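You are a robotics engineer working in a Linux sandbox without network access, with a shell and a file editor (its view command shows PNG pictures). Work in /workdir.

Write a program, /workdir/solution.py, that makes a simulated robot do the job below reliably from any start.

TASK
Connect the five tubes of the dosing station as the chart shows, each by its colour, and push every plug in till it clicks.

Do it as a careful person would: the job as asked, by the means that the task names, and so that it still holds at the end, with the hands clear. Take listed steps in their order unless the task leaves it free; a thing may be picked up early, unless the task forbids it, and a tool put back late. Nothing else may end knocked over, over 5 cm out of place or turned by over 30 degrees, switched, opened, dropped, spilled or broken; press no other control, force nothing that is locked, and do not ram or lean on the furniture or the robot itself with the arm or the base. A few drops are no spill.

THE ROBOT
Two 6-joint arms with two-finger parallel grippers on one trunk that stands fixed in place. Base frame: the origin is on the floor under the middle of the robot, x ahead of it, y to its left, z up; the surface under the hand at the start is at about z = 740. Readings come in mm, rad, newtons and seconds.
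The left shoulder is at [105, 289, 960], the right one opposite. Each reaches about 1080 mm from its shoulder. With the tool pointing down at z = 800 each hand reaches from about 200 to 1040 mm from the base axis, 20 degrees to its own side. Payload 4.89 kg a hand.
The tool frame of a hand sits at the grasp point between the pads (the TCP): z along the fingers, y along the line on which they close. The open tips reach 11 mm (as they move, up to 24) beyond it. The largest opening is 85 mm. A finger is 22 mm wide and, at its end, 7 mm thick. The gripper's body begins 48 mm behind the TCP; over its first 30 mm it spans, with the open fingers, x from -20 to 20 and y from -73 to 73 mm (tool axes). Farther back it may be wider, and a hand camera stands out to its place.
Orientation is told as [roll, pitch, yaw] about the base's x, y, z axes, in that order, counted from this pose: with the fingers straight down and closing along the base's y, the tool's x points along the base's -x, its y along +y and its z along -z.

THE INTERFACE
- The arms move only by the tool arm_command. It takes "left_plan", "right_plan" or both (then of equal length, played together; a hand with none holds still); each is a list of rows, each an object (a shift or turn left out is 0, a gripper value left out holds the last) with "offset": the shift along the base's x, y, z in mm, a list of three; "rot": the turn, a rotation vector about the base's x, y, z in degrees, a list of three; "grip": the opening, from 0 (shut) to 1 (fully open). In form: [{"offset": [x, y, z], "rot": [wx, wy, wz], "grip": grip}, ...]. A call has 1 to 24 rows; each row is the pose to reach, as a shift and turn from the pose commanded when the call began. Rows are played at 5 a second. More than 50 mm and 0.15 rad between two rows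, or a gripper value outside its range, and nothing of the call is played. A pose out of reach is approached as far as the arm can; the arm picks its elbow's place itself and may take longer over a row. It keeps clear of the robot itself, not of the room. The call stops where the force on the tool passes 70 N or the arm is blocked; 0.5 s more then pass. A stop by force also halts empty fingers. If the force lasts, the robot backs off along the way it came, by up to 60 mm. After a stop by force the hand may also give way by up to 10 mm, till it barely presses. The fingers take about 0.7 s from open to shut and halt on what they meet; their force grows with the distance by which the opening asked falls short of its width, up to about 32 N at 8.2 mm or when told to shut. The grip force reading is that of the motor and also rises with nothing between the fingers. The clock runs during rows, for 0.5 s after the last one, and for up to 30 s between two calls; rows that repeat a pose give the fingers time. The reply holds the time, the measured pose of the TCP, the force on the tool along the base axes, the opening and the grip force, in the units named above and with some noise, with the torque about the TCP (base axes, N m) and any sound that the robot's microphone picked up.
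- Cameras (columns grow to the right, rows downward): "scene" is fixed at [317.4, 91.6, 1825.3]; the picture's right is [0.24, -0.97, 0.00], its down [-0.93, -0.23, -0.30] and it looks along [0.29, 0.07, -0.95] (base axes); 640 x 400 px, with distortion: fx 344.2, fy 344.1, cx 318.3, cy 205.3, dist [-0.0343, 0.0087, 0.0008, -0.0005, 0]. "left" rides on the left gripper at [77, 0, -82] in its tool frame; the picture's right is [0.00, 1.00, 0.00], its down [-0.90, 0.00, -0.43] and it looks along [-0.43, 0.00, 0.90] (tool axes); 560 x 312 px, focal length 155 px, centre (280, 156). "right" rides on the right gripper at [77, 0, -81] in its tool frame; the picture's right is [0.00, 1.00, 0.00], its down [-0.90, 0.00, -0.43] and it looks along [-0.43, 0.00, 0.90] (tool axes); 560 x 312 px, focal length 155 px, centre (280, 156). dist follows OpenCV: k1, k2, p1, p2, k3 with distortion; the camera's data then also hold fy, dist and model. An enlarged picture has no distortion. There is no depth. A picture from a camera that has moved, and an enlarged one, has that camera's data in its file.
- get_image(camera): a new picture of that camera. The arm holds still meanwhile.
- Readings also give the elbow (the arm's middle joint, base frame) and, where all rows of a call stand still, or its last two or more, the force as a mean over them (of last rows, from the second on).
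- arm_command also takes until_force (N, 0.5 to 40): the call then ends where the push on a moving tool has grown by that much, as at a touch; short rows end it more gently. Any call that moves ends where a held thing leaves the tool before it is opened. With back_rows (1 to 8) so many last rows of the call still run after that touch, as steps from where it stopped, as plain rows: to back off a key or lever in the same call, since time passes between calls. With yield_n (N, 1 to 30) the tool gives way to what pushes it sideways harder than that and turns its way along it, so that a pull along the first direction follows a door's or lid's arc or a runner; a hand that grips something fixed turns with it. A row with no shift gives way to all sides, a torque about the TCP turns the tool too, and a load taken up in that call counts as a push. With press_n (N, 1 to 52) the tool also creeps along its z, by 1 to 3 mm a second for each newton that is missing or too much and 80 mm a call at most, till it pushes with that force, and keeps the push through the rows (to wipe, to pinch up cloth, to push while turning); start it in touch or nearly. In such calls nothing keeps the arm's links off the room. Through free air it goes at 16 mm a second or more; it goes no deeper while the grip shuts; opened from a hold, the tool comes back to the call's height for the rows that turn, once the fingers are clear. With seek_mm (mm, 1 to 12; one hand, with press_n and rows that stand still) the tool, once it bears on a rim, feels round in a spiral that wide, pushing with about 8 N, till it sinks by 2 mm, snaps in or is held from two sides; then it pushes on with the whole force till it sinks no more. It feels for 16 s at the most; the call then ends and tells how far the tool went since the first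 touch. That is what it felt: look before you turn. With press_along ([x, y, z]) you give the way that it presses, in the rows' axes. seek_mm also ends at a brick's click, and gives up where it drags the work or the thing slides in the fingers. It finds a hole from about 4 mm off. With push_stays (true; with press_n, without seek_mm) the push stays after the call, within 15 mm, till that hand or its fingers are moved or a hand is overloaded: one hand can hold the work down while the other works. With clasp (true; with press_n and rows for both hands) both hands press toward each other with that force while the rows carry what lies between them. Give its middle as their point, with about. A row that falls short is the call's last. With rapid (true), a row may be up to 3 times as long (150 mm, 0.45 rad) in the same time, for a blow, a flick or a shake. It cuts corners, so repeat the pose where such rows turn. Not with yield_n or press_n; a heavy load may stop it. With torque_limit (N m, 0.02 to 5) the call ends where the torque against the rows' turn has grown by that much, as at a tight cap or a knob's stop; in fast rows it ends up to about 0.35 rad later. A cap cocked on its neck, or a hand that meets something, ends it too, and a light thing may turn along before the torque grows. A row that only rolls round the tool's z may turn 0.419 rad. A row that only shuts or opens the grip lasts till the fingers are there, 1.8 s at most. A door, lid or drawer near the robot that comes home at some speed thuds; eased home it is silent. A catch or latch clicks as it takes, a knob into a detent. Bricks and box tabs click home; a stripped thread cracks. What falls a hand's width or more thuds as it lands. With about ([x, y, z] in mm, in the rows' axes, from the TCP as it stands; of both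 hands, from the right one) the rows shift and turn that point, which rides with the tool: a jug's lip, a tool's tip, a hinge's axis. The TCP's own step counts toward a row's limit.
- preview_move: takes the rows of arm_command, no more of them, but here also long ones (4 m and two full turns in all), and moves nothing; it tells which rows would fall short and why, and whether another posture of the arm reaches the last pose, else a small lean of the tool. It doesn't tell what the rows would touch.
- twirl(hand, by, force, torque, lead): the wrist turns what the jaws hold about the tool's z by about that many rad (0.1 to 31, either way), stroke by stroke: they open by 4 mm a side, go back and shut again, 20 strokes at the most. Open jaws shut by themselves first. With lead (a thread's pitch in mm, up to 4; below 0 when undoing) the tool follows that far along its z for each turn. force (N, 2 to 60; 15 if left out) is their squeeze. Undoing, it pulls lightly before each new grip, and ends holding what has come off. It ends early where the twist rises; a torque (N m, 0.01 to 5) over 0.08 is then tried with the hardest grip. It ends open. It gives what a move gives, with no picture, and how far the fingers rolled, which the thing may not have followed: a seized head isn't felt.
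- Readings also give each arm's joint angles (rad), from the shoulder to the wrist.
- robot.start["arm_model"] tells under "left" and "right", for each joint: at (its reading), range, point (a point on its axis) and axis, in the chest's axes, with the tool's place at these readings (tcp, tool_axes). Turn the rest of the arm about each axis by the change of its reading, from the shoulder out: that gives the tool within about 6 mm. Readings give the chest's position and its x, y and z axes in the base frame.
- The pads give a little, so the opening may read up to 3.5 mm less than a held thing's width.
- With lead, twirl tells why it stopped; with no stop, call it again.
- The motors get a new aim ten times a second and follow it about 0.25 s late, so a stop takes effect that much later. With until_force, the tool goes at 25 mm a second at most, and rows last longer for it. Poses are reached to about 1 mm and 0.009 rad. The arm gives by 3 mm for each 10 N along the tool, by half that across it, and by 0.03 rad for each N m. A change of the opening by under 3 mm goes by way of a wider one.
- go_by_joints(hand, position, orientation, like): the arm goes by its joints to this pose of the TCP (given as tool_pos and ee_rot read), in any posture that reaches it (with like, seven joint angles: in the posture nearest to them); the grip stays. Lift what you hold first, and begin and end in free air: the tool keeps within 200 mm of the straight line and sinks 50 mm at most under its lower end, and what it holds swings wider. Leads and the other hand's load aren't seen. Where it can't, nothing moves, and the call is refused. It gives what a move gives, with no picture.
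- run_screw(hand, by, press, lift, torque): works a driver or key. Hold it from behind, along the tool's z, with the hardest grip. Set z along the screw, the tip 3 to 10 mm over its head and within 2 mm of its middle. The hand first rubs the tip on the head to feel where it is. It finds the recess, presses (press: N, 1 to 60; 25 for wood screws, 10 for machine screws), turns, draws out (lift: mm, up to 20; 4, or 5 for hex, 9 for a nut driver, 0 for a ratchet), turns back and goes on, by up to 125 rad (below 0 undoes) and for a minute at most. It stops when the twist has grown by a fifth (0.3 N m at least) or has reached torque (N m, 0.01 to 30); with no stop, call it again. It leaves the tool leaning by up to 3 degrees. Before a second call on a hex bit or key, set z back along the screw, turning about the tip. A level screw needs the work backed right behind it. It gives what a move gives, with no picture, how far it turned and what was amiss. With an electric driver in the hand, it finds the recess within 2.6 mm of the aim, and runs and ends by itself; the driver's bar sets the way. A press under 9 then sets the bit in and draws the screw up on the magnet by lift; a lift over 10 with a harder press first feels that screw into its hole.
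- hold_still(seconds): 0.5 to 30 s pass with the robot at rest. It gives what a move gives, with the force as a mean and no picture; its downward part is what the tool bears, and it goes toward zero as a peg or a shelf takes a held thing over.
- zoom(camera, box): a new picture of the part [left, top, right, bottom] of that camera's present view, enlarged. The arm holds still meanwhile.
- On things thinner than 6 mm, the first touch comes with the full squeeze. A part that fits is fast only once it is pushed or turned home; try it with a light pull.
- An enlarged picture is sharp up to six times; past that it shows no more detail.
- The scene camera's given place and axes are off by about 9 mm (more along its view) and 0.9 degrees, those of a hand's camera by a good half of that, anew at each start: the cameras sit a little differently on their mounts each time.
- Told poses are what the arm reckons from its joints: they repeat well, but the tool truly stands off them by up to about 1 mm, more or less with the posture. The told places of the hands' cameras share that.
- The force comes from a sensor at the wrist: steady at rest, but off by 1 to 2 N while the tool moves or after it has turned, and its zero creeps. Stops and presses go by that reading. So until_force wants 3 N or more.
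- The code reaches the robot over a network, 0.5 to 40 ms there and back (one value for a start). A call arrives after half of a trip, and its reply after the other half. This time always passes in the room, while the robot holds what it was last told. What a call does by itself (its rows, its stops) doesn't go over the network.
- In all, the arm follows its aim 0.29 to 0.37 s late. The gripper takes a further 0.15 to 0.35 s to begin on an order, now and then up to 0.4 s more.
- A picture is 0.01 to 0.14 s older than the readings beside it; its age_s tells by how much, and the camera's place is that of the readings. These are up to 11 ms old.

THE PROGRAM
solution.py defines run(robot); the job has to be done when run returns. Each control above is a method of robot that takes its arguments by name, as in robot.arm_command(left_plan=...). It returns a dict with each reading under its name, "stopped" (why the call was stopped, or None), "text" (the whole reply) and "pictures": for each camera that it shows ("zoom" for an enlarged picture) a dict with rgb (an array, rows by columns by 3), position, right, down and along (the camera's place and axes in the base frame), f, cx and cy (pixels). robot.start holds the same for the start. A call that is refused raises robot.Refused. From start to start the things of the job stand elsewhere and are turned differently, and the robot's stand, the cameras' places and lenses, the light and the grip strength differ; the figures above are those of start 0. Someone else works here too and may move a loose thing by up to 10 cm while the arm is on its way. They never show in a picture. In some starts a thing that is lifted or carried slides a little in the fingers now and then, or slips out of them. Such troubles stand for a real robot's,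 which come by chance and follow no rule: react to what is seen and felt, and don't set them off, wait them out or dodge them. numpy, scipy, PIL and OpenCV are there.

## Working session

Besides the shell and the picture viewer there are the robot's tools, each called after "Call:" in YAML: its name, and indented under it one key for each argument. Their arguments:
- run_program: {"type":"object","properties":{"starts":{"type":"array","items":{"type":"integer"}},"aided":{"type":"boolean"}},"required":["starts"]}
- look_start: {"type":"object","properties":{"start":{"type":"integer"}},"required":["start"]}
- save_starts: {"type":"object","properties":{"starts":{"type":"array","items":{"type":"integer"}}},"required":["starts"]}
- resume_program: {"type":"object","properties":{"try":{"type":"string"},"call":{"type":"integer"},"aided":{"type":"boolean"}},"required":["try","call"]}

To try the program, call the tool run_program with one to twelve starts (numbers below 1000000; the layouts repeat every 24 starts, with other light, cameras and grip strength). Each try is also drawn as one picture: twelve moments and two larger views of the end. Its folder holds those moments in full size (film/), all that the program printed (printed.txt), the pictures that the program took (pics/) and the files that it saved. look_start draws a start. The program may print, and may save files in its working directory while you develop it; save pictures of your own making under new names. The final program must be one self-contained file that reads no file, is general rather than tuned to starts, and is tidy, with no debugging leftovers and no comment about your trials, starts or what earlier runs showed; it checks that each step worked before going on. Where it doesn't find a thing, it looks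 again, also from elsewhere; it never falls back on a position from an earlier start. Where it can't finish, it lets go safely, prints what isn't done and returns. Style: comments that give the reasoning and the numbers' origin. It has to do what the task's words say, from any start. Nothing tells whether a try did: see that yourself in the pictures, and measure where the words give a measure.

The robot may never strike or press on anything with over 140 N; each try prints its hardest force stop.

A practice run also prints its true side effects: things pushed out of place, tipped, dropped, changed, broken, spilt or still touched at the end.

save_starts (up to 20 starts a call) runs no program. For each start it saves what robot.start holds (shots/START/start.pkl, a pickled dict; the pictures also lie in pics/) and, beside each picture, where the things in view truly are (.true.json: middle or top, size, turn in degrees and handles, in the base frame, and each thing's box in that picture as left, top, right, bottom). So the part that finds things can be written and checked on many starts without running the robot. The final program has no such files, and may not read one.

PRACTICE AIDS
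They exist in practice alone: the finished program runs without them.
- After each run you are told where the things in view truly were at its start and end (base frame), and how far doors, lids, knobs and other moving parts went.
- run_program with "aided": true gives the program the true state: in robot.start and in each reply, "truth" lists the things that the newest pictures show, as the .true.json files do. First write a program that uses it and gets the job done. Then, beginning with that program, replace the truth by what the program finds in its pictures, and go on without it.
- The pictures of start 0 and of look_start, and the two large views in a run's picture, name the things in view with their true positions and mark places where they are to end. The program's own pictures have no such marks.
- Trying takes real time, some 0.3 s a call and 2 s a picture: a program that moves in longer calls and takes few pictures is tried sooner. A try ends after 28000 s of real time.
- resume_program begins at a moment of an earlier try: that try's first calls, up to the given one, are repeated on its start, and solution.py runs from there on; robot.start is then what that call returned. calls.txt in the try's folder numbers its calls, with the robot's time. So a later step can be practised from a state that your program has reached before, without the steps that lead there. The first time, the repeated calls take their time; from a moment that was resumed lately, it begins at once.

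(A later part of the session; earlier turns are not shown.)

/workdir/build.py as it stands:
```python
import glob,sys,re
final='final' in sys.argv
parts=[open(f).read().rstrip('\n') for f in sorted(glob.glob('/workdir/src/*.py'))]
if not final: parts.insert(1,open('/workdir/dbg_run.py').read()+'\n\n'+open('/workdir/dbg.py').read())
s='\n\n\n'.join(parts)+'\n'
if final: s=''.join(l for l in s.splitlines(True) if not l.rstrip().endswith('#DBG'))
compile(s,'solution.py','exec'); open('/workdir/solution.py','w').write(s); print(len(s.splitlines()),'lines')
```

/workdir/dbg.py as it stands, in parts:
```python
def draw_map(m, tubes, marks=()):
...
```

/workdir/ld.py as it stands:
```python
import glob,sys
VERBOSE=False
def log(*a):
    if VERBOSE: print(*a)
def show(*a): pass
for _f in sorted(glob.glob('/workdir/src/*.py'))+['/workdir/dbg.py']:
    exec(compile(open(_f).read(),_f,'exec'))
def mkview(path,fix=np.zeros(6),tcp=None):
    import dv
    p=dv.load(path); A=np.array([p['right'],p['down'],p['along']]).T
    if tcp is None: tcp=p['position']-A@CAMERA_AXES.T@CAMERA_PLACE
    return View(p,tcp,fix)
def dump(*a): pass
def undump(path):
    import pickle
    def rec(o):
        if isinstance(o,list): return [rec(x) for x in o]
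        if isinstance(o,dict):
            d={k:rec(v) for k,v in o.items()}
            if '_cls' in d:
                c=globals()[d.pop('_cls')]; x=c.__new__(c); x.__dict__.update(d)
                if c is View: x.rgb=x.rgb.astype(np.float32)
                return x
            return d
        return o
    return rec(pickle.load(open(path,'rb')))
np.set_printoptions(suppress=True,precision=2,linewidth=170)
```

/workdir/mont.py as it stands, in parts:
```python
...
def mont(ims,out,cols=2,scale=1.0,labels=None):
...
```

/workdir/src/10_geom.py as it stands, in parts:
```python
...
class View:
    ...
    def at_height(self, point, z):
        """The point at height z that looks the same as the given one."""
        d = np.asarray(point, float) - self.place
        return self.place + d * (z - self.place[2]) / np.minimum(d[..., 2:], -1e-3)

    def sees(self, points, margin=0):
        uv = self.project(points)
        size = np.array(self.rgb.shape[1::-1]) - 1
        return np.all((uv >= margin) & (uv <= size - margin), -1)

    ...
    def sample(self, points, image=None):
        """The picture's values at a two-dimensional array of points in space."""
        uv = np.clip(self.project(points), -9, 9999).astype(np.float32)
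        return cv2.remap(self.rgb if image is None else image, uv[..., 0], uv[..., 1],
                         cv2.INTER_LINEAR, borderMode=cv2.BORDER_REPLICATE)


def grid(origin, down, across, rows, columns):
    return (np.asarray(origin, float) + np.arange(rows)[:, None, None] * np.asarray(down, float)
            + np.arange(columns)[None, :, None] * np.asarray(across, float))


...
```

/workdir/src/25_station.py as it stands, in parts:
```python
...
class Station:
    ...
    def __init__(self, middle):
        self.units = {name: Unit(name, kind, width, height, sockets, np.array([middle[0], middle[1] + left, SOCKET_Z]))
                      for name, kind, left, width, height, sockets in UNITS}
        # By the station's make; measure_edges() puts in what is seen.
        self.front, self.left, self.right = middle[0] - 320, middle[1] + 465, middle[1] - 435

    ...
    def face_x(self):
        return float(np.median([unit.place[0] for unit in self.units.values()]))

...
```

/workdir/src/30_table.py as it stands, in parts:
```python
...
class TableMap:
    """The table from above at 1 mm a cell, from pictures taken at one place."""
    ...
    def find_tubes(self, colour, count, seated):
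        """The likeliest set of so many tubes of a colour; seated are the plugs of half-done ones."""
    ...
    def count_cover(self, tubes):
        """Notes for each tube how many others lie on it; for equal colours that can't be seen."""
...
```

Call:
run_program:
  starts: [0,2,4,7,9,11,12,13,17,18,19,22]

```text
start 0: the program ran to its end; ended at 74 s after 58 calls; force stops 0; side effects: none; picture: runs/008_start0/film.png
truly, at the start (base frame, mm): blue tube middle [620.0, 391.0, 745.0]; blue plug middle [600.0, 577.0, 748.0], turned 6.0 degrees; blue plug middle [638.0, 204.0, 748.0], turned 6.0 degrees; blue tube middle [654.0, 204.0, 745.0]; blue plug middle [662.0, 391.0, 748.0], turned -2.0 degrees; blue plug middle [649.0, 16.0, 748.0], turned -2.0 degrees; white tube middle [522.0, 163.0, 745.0]; white plug middle [546.0, 349.0, 748.0], turned -8.0 degrees; white plug middle [497.0, -23.0, 748.0], turned -8.0 degrees; yellow tube middle [585.0, -9.0, 745.0]; yellow plug middle [583.0, 179.0, 748.0], turned 1.0 degrees; yellow plug middle [589.0, -196.0, 748.0], turned 1.0 degrees; yellow tube middle [448.0, 27.0, 745.0]; yellow plug middle [464.0, 214.0, 748.0], turned -5.0 degrees; yellow plug middle [431.0, -160.0, 748.0], turned -5.0 degrees; developer can middle [742.0, 526.0, 851.0], turned -93.0 degrees
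truly, at the end (base frame, mm): blue tube middle [620.0, 391.0, 745.0]; blue plug middle [600.0, 577.0, 748.0], turned 6.0 degrees; blue plug middle [638.0, 204.0, 748.0], turned 6.0 degrees; blue tube middle [654.0, 204.0, 745.0]; blue plug middle [662.0, 391.0, 748.0], turned -2.0 degrees; blue plug middle [649.0, 16.0, 748.0], turned -2.0 degrees; white tube middle [522.0, 163.0, 745.0]; white plug middle [546.0, 349.0, 748.0], turned -8.0 degrees; white plug middle [497.0, -23.0, 748.0], turned -8.0 degrees; yellow tube middle [585.0, -9.0, 745.0]; yellow plug middle [583.0, 179.0, 748.0], turned 1.0 degrees; yellow plug middle [589.0, -196.0, 748.0], turned 1.0 degrees; yellow tube middle [448.0, 27.0, 745.0]; yellow plug middle [464.0, 214.0, 748.0], turned -5.0 degrees; yellow plug middle [431.0, -160.0, 748.0], turned -5.0 degrees; water can middle [770.0, 275.0, 851.0], turned -90.0 degrees

start 2: the program ran to its end; ended at 65 s after 54 calls; force stops 0; side effects: none; picture: runs/008_start2/film.png
truly, at the start (base frame, mm): blue tube middle [662.0, 281.0, 745.0]; blue plug middle [631.0, 466.0, 748.0], turned 3.0 degrees; blue plug middle [718.0, 102.0, 748.0], turned 20.0 degrees; blue tube middle [629.0, 197.0, 745.0]; blue plug middle [590.0, 380.0, 748.0], turned 13.0 degrees; blue plug middle [672.0, 14.0, 748.0], turned 17.0 degrees; white tube middle [498.0, 109.0, 745.0]; white plug middle [511.0, 297.0, 748.0], turned -3.0 degrees; white plug middle [486.0, -78.0, 748.0], turned -4.0 degrees; yellow tube middle [634.0, 70.0, 745.0]; yellow plug middle [623.0, 258.0, 748.0], turned 1.0 degrees; yellow plug middle [643.0, -117.0, 748.0], turned 3.0 degrees; yellow tube middle [535.0, -68.0, 745.0]; yellow plug middle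 [606.0, 105.0, 748.0], turned -29.0 degrees; yellow plug middle [507.0, -250.0, 748.0], turned 0.0 degrees; gum can middle [817.0, -213.0, 851.0], turned -91.0 degrees
truly, at the end (base frame, mm): blue tube middle [662.0, 281.0, 745.0]; blue plug middle [631.0, 466.0, 748.0], turned 3.0 degrees; blue plug middle [718.0, 102.0, 748.0], turned 20.0 degrees; blue tube middle [629.0, 197.0, 745.0]; blue plug middle [590.0, 380.0, 748.0], turned 13.0 degrees; blue plug middle [672.0, 14.0, 748.0], turned 17.0 degrees; white tube middle [498.0, 109.0, 745.0]; white plug middle [511.0, 297.0, 748.0], turned -3.0 degrees; white plug middle [486.0, -78.0, 748.0], turned -4.0 degrees; yellow tube middle [634.0, 70.0, 745.0]; yellow plug middle [623.0, 258.0, 748.0], turned 1.0 degrees; yellow plug middle [643.0, -117.0, 748.0], turned 3.0 degrees; yellow tube middle [535.0, -68.0, 745.0]; yellow plug middle [606.0, 105.0, 748.0], turned -29.0 degrees; yellow plug middle [507.0, -250.0, 748.0], turned 0.0 degrees; water can middle [814.0, 225.0, 851.0], turned -88.0 degrees

start 4: the program ran to its end; ended at 66 s after 54 calls; force stops 0; side effects: none; picture: runs/008_start4/film.png
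truly, at the start (base frame, mm): blue tube middle [738.0, 329.0, 745.0]; blue plug middle [742.0, 517.0, 748.0], turned -1.0 degrees; blue plug middle [733.0, 142.0, 748.0], turned -1.0 degrees; blue tube middle [605.0, 355.0, 745.0]; blue plug middle [591.0, 542.0, 748.0], turned 4.0 degrees; blue plug middle [632.0, 169.0, 748.0], turned 11.0 degrees; white tube middle [606.0, 207.0, 745.0]; white plug middle [575.0, 392.0, 748.0], turned 10.0 degrees; white plug middle [637.0, 22.0, 748.0], turned 10.0 degrees; yellow tube middle [671.0, 118.0, 745.0]; yellow plug middle [651.0, 304.0, 748.0], turned 7.0 degrees; yellow plug middle [694.0, -68.0, 748.0], turned 7.0 degrees; yellow tube middle [599.0, 41.0, 745.0]; yellow plug middle [565.0, 225.0, 748.0], turned 10.0 degrees; yellow plug middle [632.0, -144.0, 748.0], turned 10.0 degrees; gum can middle [828.0, -121.0, 851.0], turned -95.0 degrees
truly, at the end (base frame, mm): blue tube middle [738.0, 329.0, 745.0]; blue plug middle [742.0, 517.0, 748.0], turned -1.0 degrees; blue plug middle [733.0, 142.0, 748.0], turned -1.0 degrees; blue tube middle [605.0, 355.0, 745.0]; blue plug middle [591.0, 542.0, 748.0], turned 4.0 degrees; blue plug middle [632.0, 169.0, 748.0], turned 11.0 degrees; white tube middle [606.0, 207.0, 745.0]; white plug middle [575.0, 392.0, 748.0], turned 10.0 degrees; white plug middle [637.0, 22.0, 748.0], turned 10.0 degrees; yellow tube middle [671.0, 118.0, 745.0]; yellow plug middle [651.0, 304.0, 748.0], turned 7.0 degrees; yellow plug middle [694.0, -68.0, 748.0], turned 7.0 degrees; yellow tube middle [599.0, 41.0, 745.0]; yellow plug middle [565.0, 225.0, 748.0], turned 10.0 degrees; yellow plug middle [632.0, -144.0, 748.0], turned 10.0 degrees; water can middle [870.0,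 325.0, 851.0], turned -90.0 degrees

start 7: the program ran to its end; ended at 64 s after 54 calls; force stops 0; side effects: none; picture: runs/008_start7/film.png
truly, at the start (base frame, mm): blue tube middle [674.0, 182.0, 748.0]; blue plug middle [691.0, 367.0, 748.0], turned -10.0 degrees; blue plug middle [700.0, 0.0, 749.0], turned 19.0 degrees; blue tube middle [551.0, 212.0, 745.0]; blue plug middle [535.0, 399.0, 748.0], turned 6.0 degrees; blue plug middle [566.0, 26.0, 748.0], turned 3.0 degrees; white tube middle [488.0, 90.0, 745.0]; white plug middle [509.0, 276.0, 748.0], turned -2.0 degrees; white plug middle [451.0, -94.0, 748.0], turned -13.0 degrees; yellow tube middle [637.0, -59.0, 745.0]; yellow plug middle [684.0, 122.0, 748.0], turned -12.0 degrees; yellow plug middle [598.0, -242.0, 748.0], turned -12.0 degrees; yellow tube middle [581.0, 21.0, 745.0]; yellow plug middle [598.0, 207.0, 748.0], turned -6.0 degrees; yellow plug middle [555.0, -165.0, 748.0], turned -8.0 degrees; gum pump middle [819.0, -91.0, 796.0], turned -90.0 degrees
truly, at the end (base frame, mm): blue tube middle [674.0, 182.0, 748.0]; blue plug middle [691.0, 367.0, 748.0], turned -10.0 degrees; blue plug middle [700.0, 0.0, 749.0], turned 19.0 degrees; blue tube middle [551.0, 212.0, 745.0]; blue plug middle [535.0, 399.0, 748.0], turned 6.0 degrees; blue plug middle [566.0, 26.0, 748.0], turned 3.0 degrees; white tube middle [488.0, 90.0, 745.0]; white plug middle [509.0, 276.0, 748.0], turned -2.0 degrees; white plug middle [451.0, -94.0, 748.0], turned -13.0 degrees; yellow tube middle [637.0, -59.0, 745.0]; yellow plug middle [684.0, 122.0, 748.0], turned -12.0 degrees; yellow plug middle [598.0, -242.0, 748.0], turned -12.0 degrees; yellow tube middle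 [581.0, 21.0, 745.0]; yellow plug middle [598.0, 207.0, 748.0], turned -6.0 degrees; yellow plug middle [555.0, -165.0, 748.0], turned -8.0 degrees; water can middle [820.0, 225.0, 851.0], turned -90.0 degrees

start 9: the program ran to its end; ended at 63 s after 54 calls; force stops 0; side effects: none; picture: runs/008_start9/film.png
truly, at the start (base frame, mm): blue tube middle [664.0, 311.0, 746.0]; blue plug middle [636.0, 496.0, 748.0], turned 8.0 degrees; blue plug middle [703.0, 128.0, 748.0], turned 18.0 degrees; blue tube middle [681.0, 228.0, 745.0]; blue plug middle [697.0, 415.0, 748.0], turned -5.0 degrees; blue plug middle [667.0, 41.0, 748.0], turned -3.0 degrees; white tube middle [497.0, 143.0, 745.0]; white plug middle [517.0, 329.0, 748.0], turned -6.0 degrees; white plug middle [476.0, -43.0, 748.0], turned -6.0 degrees; yellow tube middle [637.0, -70.0, 745.0]; yellow plug middle [615.0, 116.0, 748.0], turned 7.0 degrees; yellow plug middle [662.0, -256.0, 748.0], turned 7.0 degrees; yellow tube middle [524.0, 27.0, 745.0]; yellow plug middle [538.0, 214.0, 748.0], turned -5.0 degrees; yellow plug middle [507.0, -160.0, 748.0], turned -5.0 degrees; gum can middle [802.0, -230.0, 851.0], turned -102.0 degrees
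truly, at the end (base frame, mm): blue tube middle [664.0, 311.0, 746.0]; blue plug middle [636.0, 496.0, 748.0], turned 8.0 degrees; blue plug middle [703.0, 128.0, 748.0], turned 18.0 degrees; blue tube middle [681.0, 228.0, 745.0]; blue plug middle [697.0, 415.0, 748.0], turned -5.0 degrees; blue plug middle [667.0, 41.0, 748.0], turned -3.0 degrees; white tube middle [497.0, 143.0, 745.0]; white plug middle [517.0, 329.0, 748.0], turned -6.0 degrees; white plug middle [476.0, -43.0, 748.0], turned -6.0 degrees; yellow tube middle [637.0, -70.0, 745.0]; yellow plug middle [615.0, 116.0, 748.0], turned 7.0 degrees; yellow plug middle [662.0, -256.0, 748.0], turned 7.0 degrees; yellow tube middle [524.0, 27.0, 745.0]; yellow plug middle [538.0, 214.0, 748.0], turned -5.0 degrees; yellow plug middle [507.0, -160.0, 748.0], turned -5.0 degrees; water can middle [816.0, 222.0, 851.0], turned -89.0 degrees

start 11: the program ran to its end; ended at 64 s after 54 calls; force stops 0; side effects: none; picture: runs/008_start11/film.png
truly, at the start (base frame, mm): blue tube middle [542.0, 183.0, 745.0]; blue plug middle [653.0, 316.0, 748.0], turned -23.0 degrees; blue plug middle [388.0, 129.0, 703.0], turned -91.0 degrees; blue tube middle [592.0, 167.0, 747.0]; blue plug middle [567.0, 351.0, 748.0], turned 8.0 degrees; blue plug middle [656.0, -8.0, 748.0], turned 27.0 degrees; white tube middle [501.0, 244.0, 745.0]; white plug middle [528.0, 429.0, 748.0], turned -8.0 degrees; white plug middle [475.0, 58.0, 748.0], turned -6.0 degrees; yellow tube middle [636.0, -43.0, 749.0]; yellow plug middle [693.0, 135.0, 748.0], turned -21.0 degrees; yellow plug middle [596.0, -226.0, 748.0], turned -11.0 degrees; yellow tube middle [558.0, 68.0, 747.0]; yellow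 plug middle [589.0, 251.0, 749.0], turned -24.0 degrees; yellow plug middle [569.0, -118.0, 748.0], turned 8.0 degrees; developer can middle [820.0, 475.0, 851.0], turned -90.0 degrees
truly, at the end (base frame, mm): blue tube middle [542.0, 183.0, 745.0]; blue plug middle [653.0, 316.0, 748.0], turned -23.0 degrees; blue plug middle [388.0, 129.0, 703.0], turned -91.0 degrees; blue tube middle [592.0, 167.0, 747.0]; blue plug middle [567.0, 351.0, 748.0], turned 8.0 degrees; blue plug middle [656.0, -8.0, 748.0], turned 27.0 degrees; white tube middle [501.0, 244.0, 745.0]; white plug middle [528.0, 429.0, 748.0], turned -8.0 degrees; white plug middle [475.0, 58.0, 748.0], turned -6.0 degrees; yellow tube middle [636.0, -43.0, 749.0]; yellow plug middle [693.0, 135.0, 748.0], turned -21.0 degrees; yellow plug middle [596.0, -226.0, 748.0], turned -11.0 degrees; yellow tube middle [558.0, 68.0, 747.0]; yellow plug middle [589.0, 251.0, 749.0], turned -24.0 degrees; yellow plug middle [569.0, -118.0, 748.0], turned 8.0 degrees; water can middle [820.0, 225.0, 851.0], turned -90.0 degrees

start 12: the program ran to its end; ended at 72 s after 58 calls; force stops 0; side effects: none; picture: runs/008_start12/film.png
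truly, at the start (base frame, mm): blue tube middle [701.0, 287.0, 745.0]; blue plug middle [697.0, 475.0, 748.0], turned -1.0 degrees; blue plug middle [722.0, 101.0, 748.0], turned 11.0 degrees; blue tube middle [522.0, 247.0, 745.0]; blue plug middle [545.0, 433.0, 748.0], turned -7.0 degrees; blue plug middle [502.0, 61.0, 748.0], turned -7.0 degrees; white tube middle [500.0, 150.0, 745.0]; white plug middle [511.0, 337.0, 748.0], turned -4.0 degrees; white plug middle [488.0, -37.0, 748.0], turned -4.0 degrees; yellow tube middle [685.0, 81.0, 745.0]; yellow plug middle [674.0, 268.0, 748.0], turned 4.0 degrees; yellow plug middle [702.0, -106.0, 748.0], turned 4.0 degrees; yellow tube middle [558.0, -5.0, 745.0]; yellow plug middle [607.0, 176.0, 748.0], turned -15.0 degrees; yellow plug middle [509.0, -186.0, 748.0], turned -15.0 degrees; gum can middle [819.0, -215.0, 851.0], turned -90.0 degrees
truly, at the end (base frame, mm): blue tube middle [701.0, 287.0, 745.0]; blue plug middle [697.0, 475.0, 748.0], turned -1.0 degrees; blue plug middle [722.0, 101.0, 748.0], turned 11.0 degrees; blue tube middle [522.0, 247.0, 745.0]; blue plug middle [545.0, 433.0, 748.0], turned -7.0 degrees; blue plug middle [502.0, 61.0, 748.0], turned -7.0 degrees; white tube middle [500.0, 150.0, 745.0]; white plug middle [511.0, 337.0, 748.0], turned -4.0 degrees; white plug middle [488.0, -37.0, 748.0], turned -4.0 degrees; yellow tube middle [685.0, 81.0, 745.0]; yellow plug middle [674.0, 268.0, 748.0], turned 4.0 degrees; yellow plug middle [702.0, -106.0, 748.0], turned 4.0 degrees; yellow tube middle [558.0, -5.0, 745.0]; yellow plug middle [607.0, 176.0, 748.0], turned -15.0 degrees; yellow plug middle [509.0, -186.0, 748.0], turned -15.0 degrees; water can middle [800.0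, 227.0, 851.0], turned -90.0 degrees

start 13: the program ran to its end; ended at 65 s after 54 calls; force stops 0; side effects: none; picture: runs/008_start13/film.png
truly, at the start (base frame, mm): blue tube middle [580.0, 323.0, 747.0]; blue plug middle [578.0, 510.0, 748.0], turned -2.0 degrees; blue plug middle [598.0, 136.0, 748.0], turned 9.0 degrees; blue tube middle [569.0, 148.0, 744.0]; blue plug middle [600.0, 333.0, 748.0], turned -9.0 degrees; blue plug middle [535.0, -36.0, 748.0], turned -12.0 degrees; white tube middle [393.0, 124.0, 745.0]; white plug middle [408.0, 311.0, 748.0], turned -5.0 degrees; white plug middle [378.0, -63.0, 748.0], turned -5.0 degrees; yellow tube middle [507.0, -76.0, 745.0]; yellow plug middle [546.0, 104.0, 748.0], turned -23.0 degrees; yellow plug middle [505.0, -262.0, 748.0], turned 0.0 degrees; yellow tube middle [456.0, 16.0, 745.0]; yellow plug middle [515.0, 194.0, 748.0], turned -24.0 degrees; yellow plug middle [400.0, -163.0, 748.0], turned -18.0 degrees; gum pump middle [719.0, -91.0, 796.0], turned -90.0 degrees
truly, at the end (base frame, mm): blue tube middle [580.0, 323.0, 747.0]; blue plug middle [578.0, 510.0, 748.0], turned -2.0 degrees; blue plug middle [598.0, 136.0, 748.0], turned 9.0 degrees; blue tube middle [569.0, 148.0, 744.0]; blue plug middle [600.0, 333.0, 748.0], turned -9.0 degrees; blue plug middle [535.0, -36.0, 748.0], turned -12.0 degrees; white tube middle [393.0, 124.0, 745.0]; white plug middle [408.0, 311.0, 748.0], turned -5.0 degrees; white plug middle [378.0, -63.0, 748.0], turned -5.0 degrees; yellow tube middle [507.0, -76.0, 745.0]; yellow plug middle [546.0, 104.0, 748.0], turned -23.0 degrees; yellow plug middle [505.0, -262.0, 748.0], turned 0.0 degrees; yellow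 tube middle [456.0, 16.0, 745.0]; yellow plug middle [515.0, 194.0, 748.0], turned -24.0 degrees; yellow plug middle [400.0, -163.0, 748.0], turned -18.0 degrees; water can middle [720.0, 225.0, 851.0], turned -90.0 degrees

start 17: the program ran to its end; ended at 71 s after 58 calls; force stops 0; side effects: none; picture: runs/008_start17/film.png
truly, at the start (base frame, mm): blue tube middle [639.0, 234.0, 745.0]; blue plug middle [662.0, 420.0, 748.0], turned -7.0 degrees; blue plug middle [615.0, 48.0, 748.0], turned -7.0 degrees; blue tube middle [501.0, 358.0, 745.0]; blue plug middle [508.0, 545.0, 748.0], turned 1.0 degrees; blue plug middle [456.0, 180.0, 748.0], turned -26.0 degrees; white tube middle [544.0, 272.0, 745.0]; white plug middle [577.0, 457.0, 748.0], turned -11.0 degrees; white plug middle [508.0, 88.0, 748.0], turned -14.0 degrees; yellow tube middle [582.0, 130.0, 745.0]; yellow plug middle [628.0, 312.0, 748.0], turned -14.0 degrees; yellow plug middle [539.0, -52.0, 748.0], turned -14.0 degrees; yellow tube middle [437.0, 89.0, 745.0]; yellow plug middle [412.0, 275.0, 748.0], turned 7.0 degrees; yellow plug middle [460.0, -96.0, 748.0], turned 7.0 degrees; gum can middle [769.0, -165.0, 851.0], turned -90.0 degrees
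truly, at the end (base frame, mm): blue tube middle [639.0, 234.0, 745.0]; blue plug middle [662.0, 420.0, 748.0], turned -7.0 degrees; blue plug middle [615.0, 48.0, 748.0], turned -7.0 degrees; blue tube middle [501.0, 358.0, 745.0]; blue plug middle [508.0, 545.0, 748.0], turned 1.0 degrees; blue plug middle [456.0, 180.0, 748.0], turned -26.0 degrees; white tube middle [544.0, 272.0, 745.0]; white plug middle [577.0, 457.0, 748.0], turned -11.0 degrees; white plug middle [508.0, 88.0, 748.0], turned -14.0 degrees; yellow tube middle [582.0, 130.0, 745.0]; yellow plug middle [628.0, 312.0, 748.0], turned -14.0 degrees; yellow plug middle [539.0, -52.0, 748.0], turned -14.0 degrees; yellow tube middle [437.0, 89.0, 745.0]; yellow plug middle [412.0, 275.0, 748.0], turned 7.0 degrees; yellow plug middle [460.0, -96.0, 748.0], turned 7.0 degrees; water can middle [770.0, 275.0, 851.0], turned -90.0 degrees

start 18: the program ran to its end; ended at 63 s after 54 calls; force stops 0; side effects: none; picture: runs/008_start18/film.png
truly, at the start (base frame, mm): blue tube middle [653.0, 438.0, 745.0]; blue plug middle [657.0, 625.0, 748.0], turned -2.0 degrees; blue plug middle [647.0, 250.0, 748.0], turned -5.0 degrees; blue tube middle [492.0, 330.0, 745.0]; blue plug middle [472.0, 517.0, 748.0], turned 8.0 degrees; blue plug middle [510.0, 144.0, 751.0], turned 7.0 degrees; white tube middle [533.0, 234.0, 744.0]; white plug middle [548.0, 421.0, 748.0], turned -5.0 degrees; white plug middle [516.0, 47.0, 748.0], turned -5.0 degrees; yellow tube middle [583.0, 147.0, 745.0]; yellow plug middle [569.0, 333.0, 748.0], turned 14.0 degrees; yellow plug middle [555.0, -37.0, 748.0], turned -13.0 degrees; yellow tube middle [488.0, 42.0, 745.0]; yellow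 plug middle [461.0, 227.0, 748.0], turned 8.0 degrees; yellow plug middle [514.0, -144.0, 748.0], turned 8.0 degrees; gum pump middle [770.0, 9.0, 796.0], turned -90.0 degrees
truly, at the end (base frame, mm): blue tube middle [653.0, 438.0, 745.0]; blue plug middle [657.0, 625.0, 748.0], turned -2.0 degrees; blue plug middle [647.0, 250.0, 748.0], turned -5.0 degrees; blue tube middle [492.0, 330.0, 745.0]; blue plug middle [472.0, 517.0, 748.0], turned 8.0 degrees; blue plug middle [510.0, 144.0, 751.0], turned 7.0 degrees; white tube middle [533.0, 234.0, 744.0]; white plug middle [548.0, 421.0, 748.0], turned -5.0 degrees; white plug middle [516.0, 47.0, 748.0], turned -5.0 degrees; yellow tube middle [583.0, 147.0, 745.0]; yellow plug middle [569.0, 333.0, 748.0], turned 14.0 degrees; yellow plug middle [555.0, -37.0, 748.0], turned -13.0 degrees; yellow tube middle [488.0, 42.0, 745.0]; yellow plug middle [461.0, 227.0, 748.0], turned 8.0 degrees; yellow plug middle [514.0, -144.0, 748.0], turned 8.0 degrees; water can middle [770.0, 325.0, 851.0], turned -90.0 degrees

start 19: the program ran to its end; ended at 65 s after 54 calls; force stops 0; side effects: none; picture: runs/008_start19/film.png
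truly, at the start (base frame, mm): blue tube middle [661.0, 199.0, 745.0]; blue plug middle [676.0, 386.0, 748.0], turned -5.0 degrees; blue plug middle [644.0, 12.0, 748.0], turned -5.0 degrees; blue tube middle [548.0, 261.0, 744.0]; blue plug middle [550.0, 448.0, 748.0], turned 0.0 degrees; blue plug middle [538.0, 74.0, 748.0], turned -6.0 degrees; white tube middle [507.0, 124.0, 745.0]; white plug middle [529.0, 307.0, 748.0], turned 1.0 degrees; white plug middle [428.0, -42.0, 748.0], turned -37.0 degrees; yellow tube middle [637.0, -59.0, 745.0]; yellow plug middle [621.0, 128.0, 748.0], turned 6.0 degrees; yellow plug middle [657.0, -245.0, 748.0], turned 6.0 degrees; yellow tube middle [563.0, 15.0, 746.0]; yellow plug middle [543.0, 201.0, 750.0], turned 8.0 degrees; yellow plug middle [571.0, -172.0, 748.0], turned -1.0 degrees; gum can middle [819.0, -215.0, 851.0], turned -90.0 degrees
truly, at the end (base frame, mm): blue tube middle [661.0, 199.0, 745.0]; blue plug middle [676.0, 386.0, 748.0], turned -5.0 degrees; blue plug middle [644.0, 12.0, 748.0], turned -5.0 degrees; blue tube middle [548.0, 261.0, 744.0]; blue plug middle [550.0, 448.0, 748.0], turned 0.0 degrees; blue plug middle [538.0, 74.0, 748.0], turned -6.0 degrees; white tube middle [507.0, 124.0, 745.0]; white plug middle [529.0, 307.0, 748.0], turned 1.0 degrees; white plug middle [428.0, -42.0, 748.0], turned -37.0 degrees; yellow tube middle [637.0, -59.0, 745.0]; yellow plug middle [621.0, 128.0, 748.0], turned 6.0 degrees; yellow plug middle [657.0, -245.0, 748.0], turned 6.0 degrees; yellow tube middle [563.0, 15.0, 746.0]; yellow plug middle [543.0, 201.0, 750.0], turned 8.0 degrees; yellow plug middle [571.0, -172.0, 748.0], turned -1.0 degrees; water can middle [820.0, 225.0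, 851.0], turned -90.0 degrees

start 22: the program ran to its end; ended at 66 s after 54 calls; force stops 0; side effects: none; picture: runs/008_start22/film.png
truly, at the start (base frame, mm): blue tube middle [611.0, 284.0, 745.0]; blue plug middle [628.0, 471.0, 748.0], turned -6.0 degrees; blue plug middle [591.0, 97.0, 748.0], turned -6.0 degrees; blue tube middle [512.0, 339.0, 745.0]; blue plug middle [506.0, 526.0, 748.0], turned 2.0 degrees; blue plug middle [520.0, 152.0, 748.0], turned 2.0 degrees; white tube middle [536.0, 173.0, 745.0]; white plug middle [541.0, 360.0, 748.0], turned -2.0 degrees; white plug middle [530.0, -15.0, 748.0], turned -2.0 degrees; yellow tube middle [565.0, 42.0, 745.0]; yellow plug middle [559.0, 230.0, 748.0], turned 2.0 degrees; yellow plug middle [573.0, -145.0, 748.0], turned 2.0 degrees; yellow tube middle [501.0, 59.0, 745.0]; yellow plug middle [497.0, 247.0, 748.0], turned 1.0 degrees; yellow plug middle [504.0, -128.0, 748.0], turned 1.0 degrees; gum can middle [741.0, -167.0, 851.0], turned -93.0 degrees
truly, at the end (base frame, mm): blue tube middle [611.0, 284.0, 745.0]; blue plug middle [628.0, 471.0, 748.0], turned -6.0 degrees; blue plug middle [591.0, 97.0, 748.0], turned -6.0 degrees; blue tube middle [512.0, 339.0, 745.0]; blue plug middle [506.0, 526.0, 748.0], turned 2.0 degrees; blue plug middle [520.0, 152.0, 748.0], turned 2.0 degrees; white tube middle [536.0, 173.0, 745.0]; white plug middle [541.0, 360.0, 748.0], turned -2.0 degrees; white plug middle [530.0, -15.0, 748.0], turned -2.0 degrees; yellow tube middle [565.0, 42.0, 745.0]; yellow plug middle [559.0, 230.0, 748.0], turned 2.0 degrees; yellow plug middle [573.0, -145.0, 748.0], turned 2.0 degrees; yellow tube middle [501.0,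 59.0, 745.0]; yellow plug middle [497.0, 247.0, 748.0], turned 1.0 degrees; yellow plug middle [504.0, -128.0, 748.0], turned 1.0 degrees; water can middle [750.0, 273.0, 851.0], turned -89.0 degrees
```

```bash
cd /workdir; for d in runs/008*; do echo $d; grep -E "calib|edges|scan" $d/log.txt | grep -v "scan FEED" | cut -c7-120 | sed 's/  */ /g; s/790\. //' | tr '\n' ';'; echo; done
```

```text
runs/008_start0
edges 386.8465516619631 618.5620995471286 -259.4379004528715;calibrated right 6 [ 0.48 0.15 -0.06] [ -0.51 -1.26 -8.2 686.79 119.02 790.3 1.21] miss 0.43 2.05;scan GUM pump [690.1 -41.1 ] 0.1;scan GUM can [ 661.4 -162.9 ] -5.5;calibrated left 5 [0.56 0.14 0.04] [ 0.81 3.98 -5.58 686.69 118.83 790.46 1.16] miss 0.16 1.39;scan WATER can [690. 274.8 ] 0.0;scan DEV pump [690.3 399.8 ] -0.1;scan DEV can [662. 530.3 ] -2.5;edges 381.8465516619631 626.5620995471286 -263.4379004528715;
runs/008_start11
edges 433.77521171484625 567.7068823144928 -310.29311768550724;calibrated right 6 [ 0.17 -0.05 0.24] [ 1.78 2.66 -3.85 739.77 71.94 790.06 -0.13] miss 0.18 0.96;scan GUM pump [738.2 -90.2 ] -0.0;scan GUM can [ 739.8 -215.1 ] 0.0;calibrated left 6 [-0.2 -0.14 0.25] [ 4.23 -1.61 -6.44 739.36 71.05 789.75 -0.1 ] miss 0.22 1.61;scan WATER can [739.1 223.9 ] 0.0;scan DEV pump [739.1 348.5 ] -0.2;scan DEV can [739.5 474. ] 0.0;edges 429.77521171484625 575.7068823144928 -313.29311768550724;
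runs/008_start12
edges 421.129012599426 588.7387077652601 -303.2612922347399;calibrated right 6 [-0.47 -0.09 -0.5 ] [ -3.07 3.53 -4.62 739.81 71.64 789.96 -0.02] miss 0.13 1.15;scan GUM pump [738.9 -88.2 ] 0.5;scan GUM can [ 740.1 -215.7 ] 0.0;calibrated left 5 [-0.16 -0.33 0.54] [ -3.76 5.82 4.37 740.01 72.29 789.87 -0.02] miss 0.19 1.45;scan WATER can [720.4 227.5 ] 0.5;scan DEV pump [739. 350.7 ] -0.0;scan DEV can [725.9 479.4 ] -2.0;edges 430.129012599426 581.7387077652601 -308.2612922347399;
runs/008_start13
edges 324.92904287411045 590.1035749281757 -316.89642507182435;calibrated right 6 [ 0.54 -0.03 0.1 ] [ 0.81 -1.77 7.85 639.94 71.55 790.56 -0.28] miss 0.2 1.96;scan GUM pump [641. -91.5 ] -0.4;scan GUM can [ 640.7 -215.5 ] 0.5;calibrated left 6 [-0.36 -0.37 0.07] [ 3.15 -4.96 7.9 639.44 72.27 789.83 -0.03] miss 0.2 1.98;scan WATER can [638.8 225.2 ] 0.0;scan DEV pump [639.2 350.2 ] 0.0;scan DEV can [631. 470.6 ] 0.5;edges 329.92904287411045 580.1035749281757 -309.89642507182435;
runs/008_start17
edges 377.68495803477015 616.8737201430748 -259.1262798569252;calibrated right 6 [-0.25 -0.52 0.02] [ -2.26 -3.65 -4.2 689.4 116.56 789.69 0.36] miss 0.34 1.05;scan GUM pump [688.1 -41.2 ] 0.2;scan GUM can [ 687.6 -165.5 ] 0.0;calibrated left 5 [-0.01 0.26 0.18] [ 1.22 6.31 -5.02 689.48 116.53 789.67 0.24] miss 0.2 1.58;scan WATER can [689.7 274.2 ] 0.0;scan DEV pump [689.1 398.7 ] -0.3;scan DEV can [680.2 530.2 ] 4.0;edges 379.68495803477015 629.8737201430748 -260.1262798569252;
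runs/008_start18
edges 375.4814540882287 688.4599997088665 -214.54000029113354;calibrated right 6 [-0.23 -0.21 0.48] [ 1.04 -5.47 9.68 677.13 170.98 789.82 1.83] miss 0.23 2.42;scan GUM pump [688.6 8.6 ] -0.3;scan GUM can [ 688.9 -115.2 ] 0.0;calibrated left 6 [-0.3 -0.1 -0.14] [ 0.5 -2.28 6.06 677.19 170.46 790.21 1.96] miss 0.13 1.51;scan WATER can [689.6 324.1 ] 0.0;scan DEV pump [690.3 448.7 ] -0.1;scan DEV can [690. 574. 790.] 0.5;edges 380.4814540882287 680.4599997088665 -210.54000029113354;
runs/008_start19
edges 438.1517713615932 581.9583284007035 -297.0416715992965;calibrated right 6 [ 0.15 -0.37 0.92] [ 0.63 -1.47 9.29 739.99 72.13 790.2 -0.05] miss 0.17 2.32;scan GUM pump [740.4 -91. ] -0.0;scan GUM can [ 740.4 -214.9 ] 0.0;calibrated left 6 [-0.1 -0.28 -0.32] [ -1.27 -4.68 -7.89 739.91 72.91 790.16 0.04] miss 0.17 1.97;scan WATER can [739.5 226. ] 0.0;scan DEV pump [724.5 353.7 ] 0.3;scan DEV can [728.7 481.1 ] 1.5;edges 430.1517713615932 579.9583284007035 -310.0416715992965;
runs/008_start2
edges 434.00241774861115 591.0166281097304 -309.98337189026955;calibrated right 6 [ 0.13 -0.47 -0.01] [ -7.42 0.96 -1.01 739.36 71.83 789.86 0.01] miss 0.16 1.85;scan GUM pump [725.5 -91.7 ] 0.4;scan GUM can [ 736.3 -211.7 ] -1.0;calibrated left 6 [ 0.08 -0.42 0.25] [ -1.51 -5.79 3.29 740.06 71.5 790.68 0.22] miss 0.13 1.45;scan WATER can [736. 221.4 ] 2.5;scan DEV pump [741.5 349.8 ] 0.3;scan DEV can [733.5 483.9 ] 9.0;edges 430.00241774861115 578.0166281097304 -310.98337189026955;
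runs/008_start22
edges 380.4288718131961 623.1824532431065 -262.8175467568935;calibrated right 6 [ 0.09 0.29 -0.37] [ 2.36 -7.8 0.75 689.57 121.9 790.24 0.01] miss 0.27 1.95;scan GUM pump [690.3 -41.2 ] 0.1;scan GUM can [ 661.4 -163.9 ] -2.5;calibrated left 6 [ 0.02 -0.04 0.35] [ 2.92 1.23 -1.19 689.51 121.9 789.83 0.04] miss 0.31 0.78;scan WATER can [669.4 271.5 ] 1.0;scan DEV pump [689. 399.9 ] -0.0;scan DEV can [682. 530.7 ] 12.5;edges 380.4288718131961 628.1824532431065 -260.8175467568935;
runs/008_start4
edges 475.0644084405152 685.2004859765939 -212.79951402340618;calibrated right 6 [ 0.18 -0.16 0.16] [ 4.51 2.1 -0.41 789.99 171.59 790.43 -0.06] miss 0.12 1.13;scan GUM pump [790.8 8.3 ] -0.0;scan GUM can [ 748.9 -114.5 ] -5.0;calibrated left 6 [-0.5 -0.08 0.05] [ 0.48 -2.33 3.98 789.85 172.1 790.35 -0.04] miss 0.13 1.0;scan WATER can [790.9 325. ] 0.0;scan DEV pump [790.3 450. ] -0.1;scan DEV can [773.5 582.6 ] 0.0;edges 480.0644084405152 681.2004859765939 -208.79951402340618;
runs/008_start7
edges 419.29089172702845 588.2080505200902 -312.7919494799098;calibrated right 6 [ 0.44 -0.12 0.39] [ 0.74 -3.79 9.37 734.25 74.88 788.92 -0.05] miss 0.28 2.34;scan GUM pump [736.7 -90.7 ] 0.3;scan GUM can [ 733.3 -213.5 ] 1.0;calibrated left 6 [ 0.01 -0.16 -0.26] [ -2.42 4.16 8.17 734.35 74.56 789.59 -0.19] miss 0.42 2.04;scan WATER can [737.6 223.9 ] 0.0;scan DEV pump [738.6 349.2 ] -0.0;scan DEV can [711.7 469.6 ] 7.5;edges 429.29089172702845 579.2080505200902 -309.7919494799098;
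runs/008_start9
edges 434.03740699488117 581.3707777030507 -301.62922229694925;calibrated right 6 [ 0.05 -0.67 0.34] [ -0.83 0.2 6.61 739.66 71.6 790.25 -0.08] miss 0.17 1.65;scan GUM pump [730.9 -88.4 ] -2.1;scan GUM can [ 724.7 -214.1 ] -11.5;calibrated left 6 [ 0.29 -0.33 -0.03] [ -0.91 0.31 -3.85 739.81 71.64 790.15 -0.07] miss 0.16 0.96;scan WATER can [736.4 220.3 ] 1.5;scan DEV pump [733.3 352.8 ] -1.4;scan DEV can [729.4 480.9 ] 3.0;edges 430.03740699488117 578.3707777030507 -311.62922229694925;
```

```bash
cd /workdir
sed -i 's/middle\[0\] - 320, middle\[1\] + 465, middle\[1\] - 435/middle[0] - 310, middle[1] + 450, middle[1] - 440/' src/25_station.py
cat > t_wall.py <<'E'
from dv import *
from ld import *
for s in [0,4,7,22,18]:
    st,V,fl,fr=undump(f'runs/008_start{s}/d001_survey.pkl')
    a=mkview(f'runs/008_start{s}/pics/000_left.png',fl); b=V[1]; best=[]
    for y in np.arange(st.left-10,st.left+90,2):
        P=grid([st.front-40,y,560],[0,0,3],[3,0,0],120,80)
        ok=a.sees(P,2)&b.sees(P,2)&(a.at_height(P,740)[...,1]>st.left+15)&(b.at_height(P,740)[...,1]>st.left+15)|(P[...,2]>750)&a.sees(P,2)&b.sees(P,2)
        A,B=[(lambda g:cv2.GaussianBlur(g,(0,0),1.5)-cv2.GaussianBlur(g,(0,0),5))(np.log(v.sample(P).mean(2)+10)) for v in (a,b)]
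        ok=cv2.erode(ok.astype(np.uint8),np.ones((9,9)))>0
        best.append((round(np.corrcoef(A[ok],B[ok])[0,1],2),round(y-st.left),ok.sum()))
    print(s,sorted(best)[::-1][:3])
E
python t_wall.py
cat > t_map.py <<'E'
from dv import *
from ld import *
import time
ims=[]
for s in [0,2,4,7,9,11,12,13,17,18,19,22]:
    st,V,fl,fr=undump(f'runs/008_start{s}/d001_survey.pkl')
    t=time.time(); m=TableMap(V,st,[st.front-20,st.right-10],[st.face_x()+60,st.left+10])
    T=sum([m.find_tubes(c,n,[]) for c,n in zip(COLOURS,(2,1,2))],[]); m.count_cover(T)
    print(s,'time %.1f'%(time.time()-t),[(t.colour,len(t.path)*5-5,round(t.cost),t.cover,[round(float(p.score),1) if p else None for p in t.plugs]) for t in T])
    ims.append(draw_map(m,T))
mont(ims,'v/a.png',2,0.75)
E
python t_map.py
```

```text
0 [(np.float64(0.82), 40, np.int64(58)), (np.float64(0.8), 42, np.int64(48)), (np.float64(0.79), 38, np.int64(52))]
4 [(np.float64(1.0), 14, np.int64(2)), (np.float64(0.85), 18, np.int64(3)), (np.float64(0.85), 16, np.int64(5))]
7 [(np.float64(-0.85), -10, np.int64(12)), (np.float64(-0.96), -8, np.int64(9)), (np.float64(-0.99), -6, np.int64(6))]
22 [(np.float64(0.75), 32, np.int64(41)), (np.float64(0.74), 30, np.int64(35)), (np.float64(0.59), 34, np.int64(47))]
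18 [(np.float64(0.98), 80, np.int64(6)), (np.float64(0.96), 78, np.int64(10)), (np.float64(0.96), 64, np.int64(4))]
0 time 7.9 [(0, 325, 4, 0.5, [1.0, 1.0]), (0, 330, 8, 0.5, [0.8, 1.0]), (1, 325, 13, 0.0, [0.8, 1.0]), (2, 325, 13, 0.0, [1.0, 1.0]), (2, 325, 14, 0.0, [1.0, 1.0])]
2 time 6.3 [(0, 325, 15, 1.0, [1.0, 1.0]), (0, 325, 5, 0.0, [1.0, 1.0]), (1, 330, 25, 0.0, [0.7, 0.9]), (2, 325, 12, 0.0, [1.0, 1.0]), (2, 325, 11, 0.0, [0.9, 1.0])]
4 time 7.3 [(0, 330, 4, 0.0, [1.0, 1.0]), (0, 325, 5, 0.0, [1.0, 1.0]), (1, 330, 16, 0.0, [0.9, 0.9]), (2, 325, 20, 0.0, [0.9, 0.9]), (2, 325, 33, 0.0, [0.9, 1.0])]
7 time 7.0 [(0, 325, 6, 0.0, [1.0, 1.0]), (0, 325, 7, 0.0, [1.0, 1.0]), (1, 325, 27, 0.0, [0.7, 0.9]), (2, 325, 12, 0.0, [1.0, 1.0]), (2, 325, 19, 1.0, [0.9, 0.9])]
9 time 8.1 [(0, 325, 2, 0.5, [1.0, 1.0]), (0, 325, 5, 0.5, [1.0, 1.0]), (1, 325, 24, 0.0, [0.7, 0.9]), (2, 325, 17, 0.0, [1.0, 1.0]), (2, 325, 15, 0.0, [0.9, 0.9])]
11 time 6.6 [(0, 325, 11, 1.5, [1.0, 0.9]), (0, 325, 9, 1.5, [1.0, None]), (1, 325, 26, 1.0, [0.8, 0.6]), (2, 325, 10, 0.0, [1.0, 1.0]), (2, 325, 10, 0.0, [1.0, 1.0])]
12 time 6.1 [(0, 325, 4, 0.0, [1.0, 1.0]), (0, 330, 4, 0.0, [1.0, 1.0]), (1, 325, 30, 0.0, [0.9, 0.7]), (2, 325, 9, 0.0, [1.0, 1.0]), (2, 325, 8, 0.0, [1.0, 1.0])]
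13 time 6.6 [(0, 325, 3, 0.5, [1.0, 0.9]), (0, 325, 4, 0.5, [1.0, 1.0]), (1, 325, 26, 0.0, [0.7, 0.9]), (2, 325, 11, 0.0, [1.0, 1.0]), (2, 325, 15, 0.0, [1.0, 1.0])]
17 time 8.3 [(0, 325, 3, 0.0, [1.0, 1.0]), (0, 325, 5, 0.0, [1.0, 1.0]), (1, 325, 14, 0.0, [0.8, 1.0]), (2, 325, 6, 0.0, [1.0, 1.0]), (2, 325, 16, 0.0, [1.0, 1.0])]
18 time 6.5 [(0, 325, 7, 0.0, [1.0, None]), (0, 330, 3, 0.0, [1.0, 1.0]), (1, 330, 26, 1.0, [0.8, 1.0]), (2, 325, 23, 0.0, [1.0, 0.8]), (2, 325, 29, 0.0, [0.9, 1.0])]
19 time 5.8 [(0, 325, 3, 0.0, [1.0, 1.0]), (0, 325, 20, 1.0, [1.0, 1.0]), (1, 325, 25, 0.0, [0.9, None]), (2, 325, 14, 0.0, [1.0, 1.0]), (2, 325, 16, 0.0, [1.0, 0.9])]
22 time 8.4 [(0, 325, 5, 0.0, [1.0, 1.0]), (0, 325, 3, 0.0, [1.0, 1.0]), (1, 325, 15, 0.0, [1.0, 0.9]), (2, 325, 13, 0.0, [1.0, 1.0]), (2, 325, 11, 0.0, [1.0, 1.0])]
numpy/lib/_function_base_impl.py:3057: RuntimeWarning: Degrees of freedom <= 0 for slice
  c = cov(x, y, rowvar, dtype=dtype)
numpy/lib/_function_base_impl.py:2914: RuntimeWarning: divide by zero encountered in divide
  c *= np.true_divide(1, fact)
numpy/lib/_function_base_impl.py:2914: RuntimeWarning: invalid value encountered in multiply
  c *= np.true_divide(1, fact)
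numpy/lib/_function_base_impl.py:571: RuntimeWarning: Mean of empty slice.
  avg = a.mean(axis, **keepdims_kw)
numpy/_core/_methods.py:136: RuntimeWarning: invalid value encountered in divide
  ret = um.true_divide(
```

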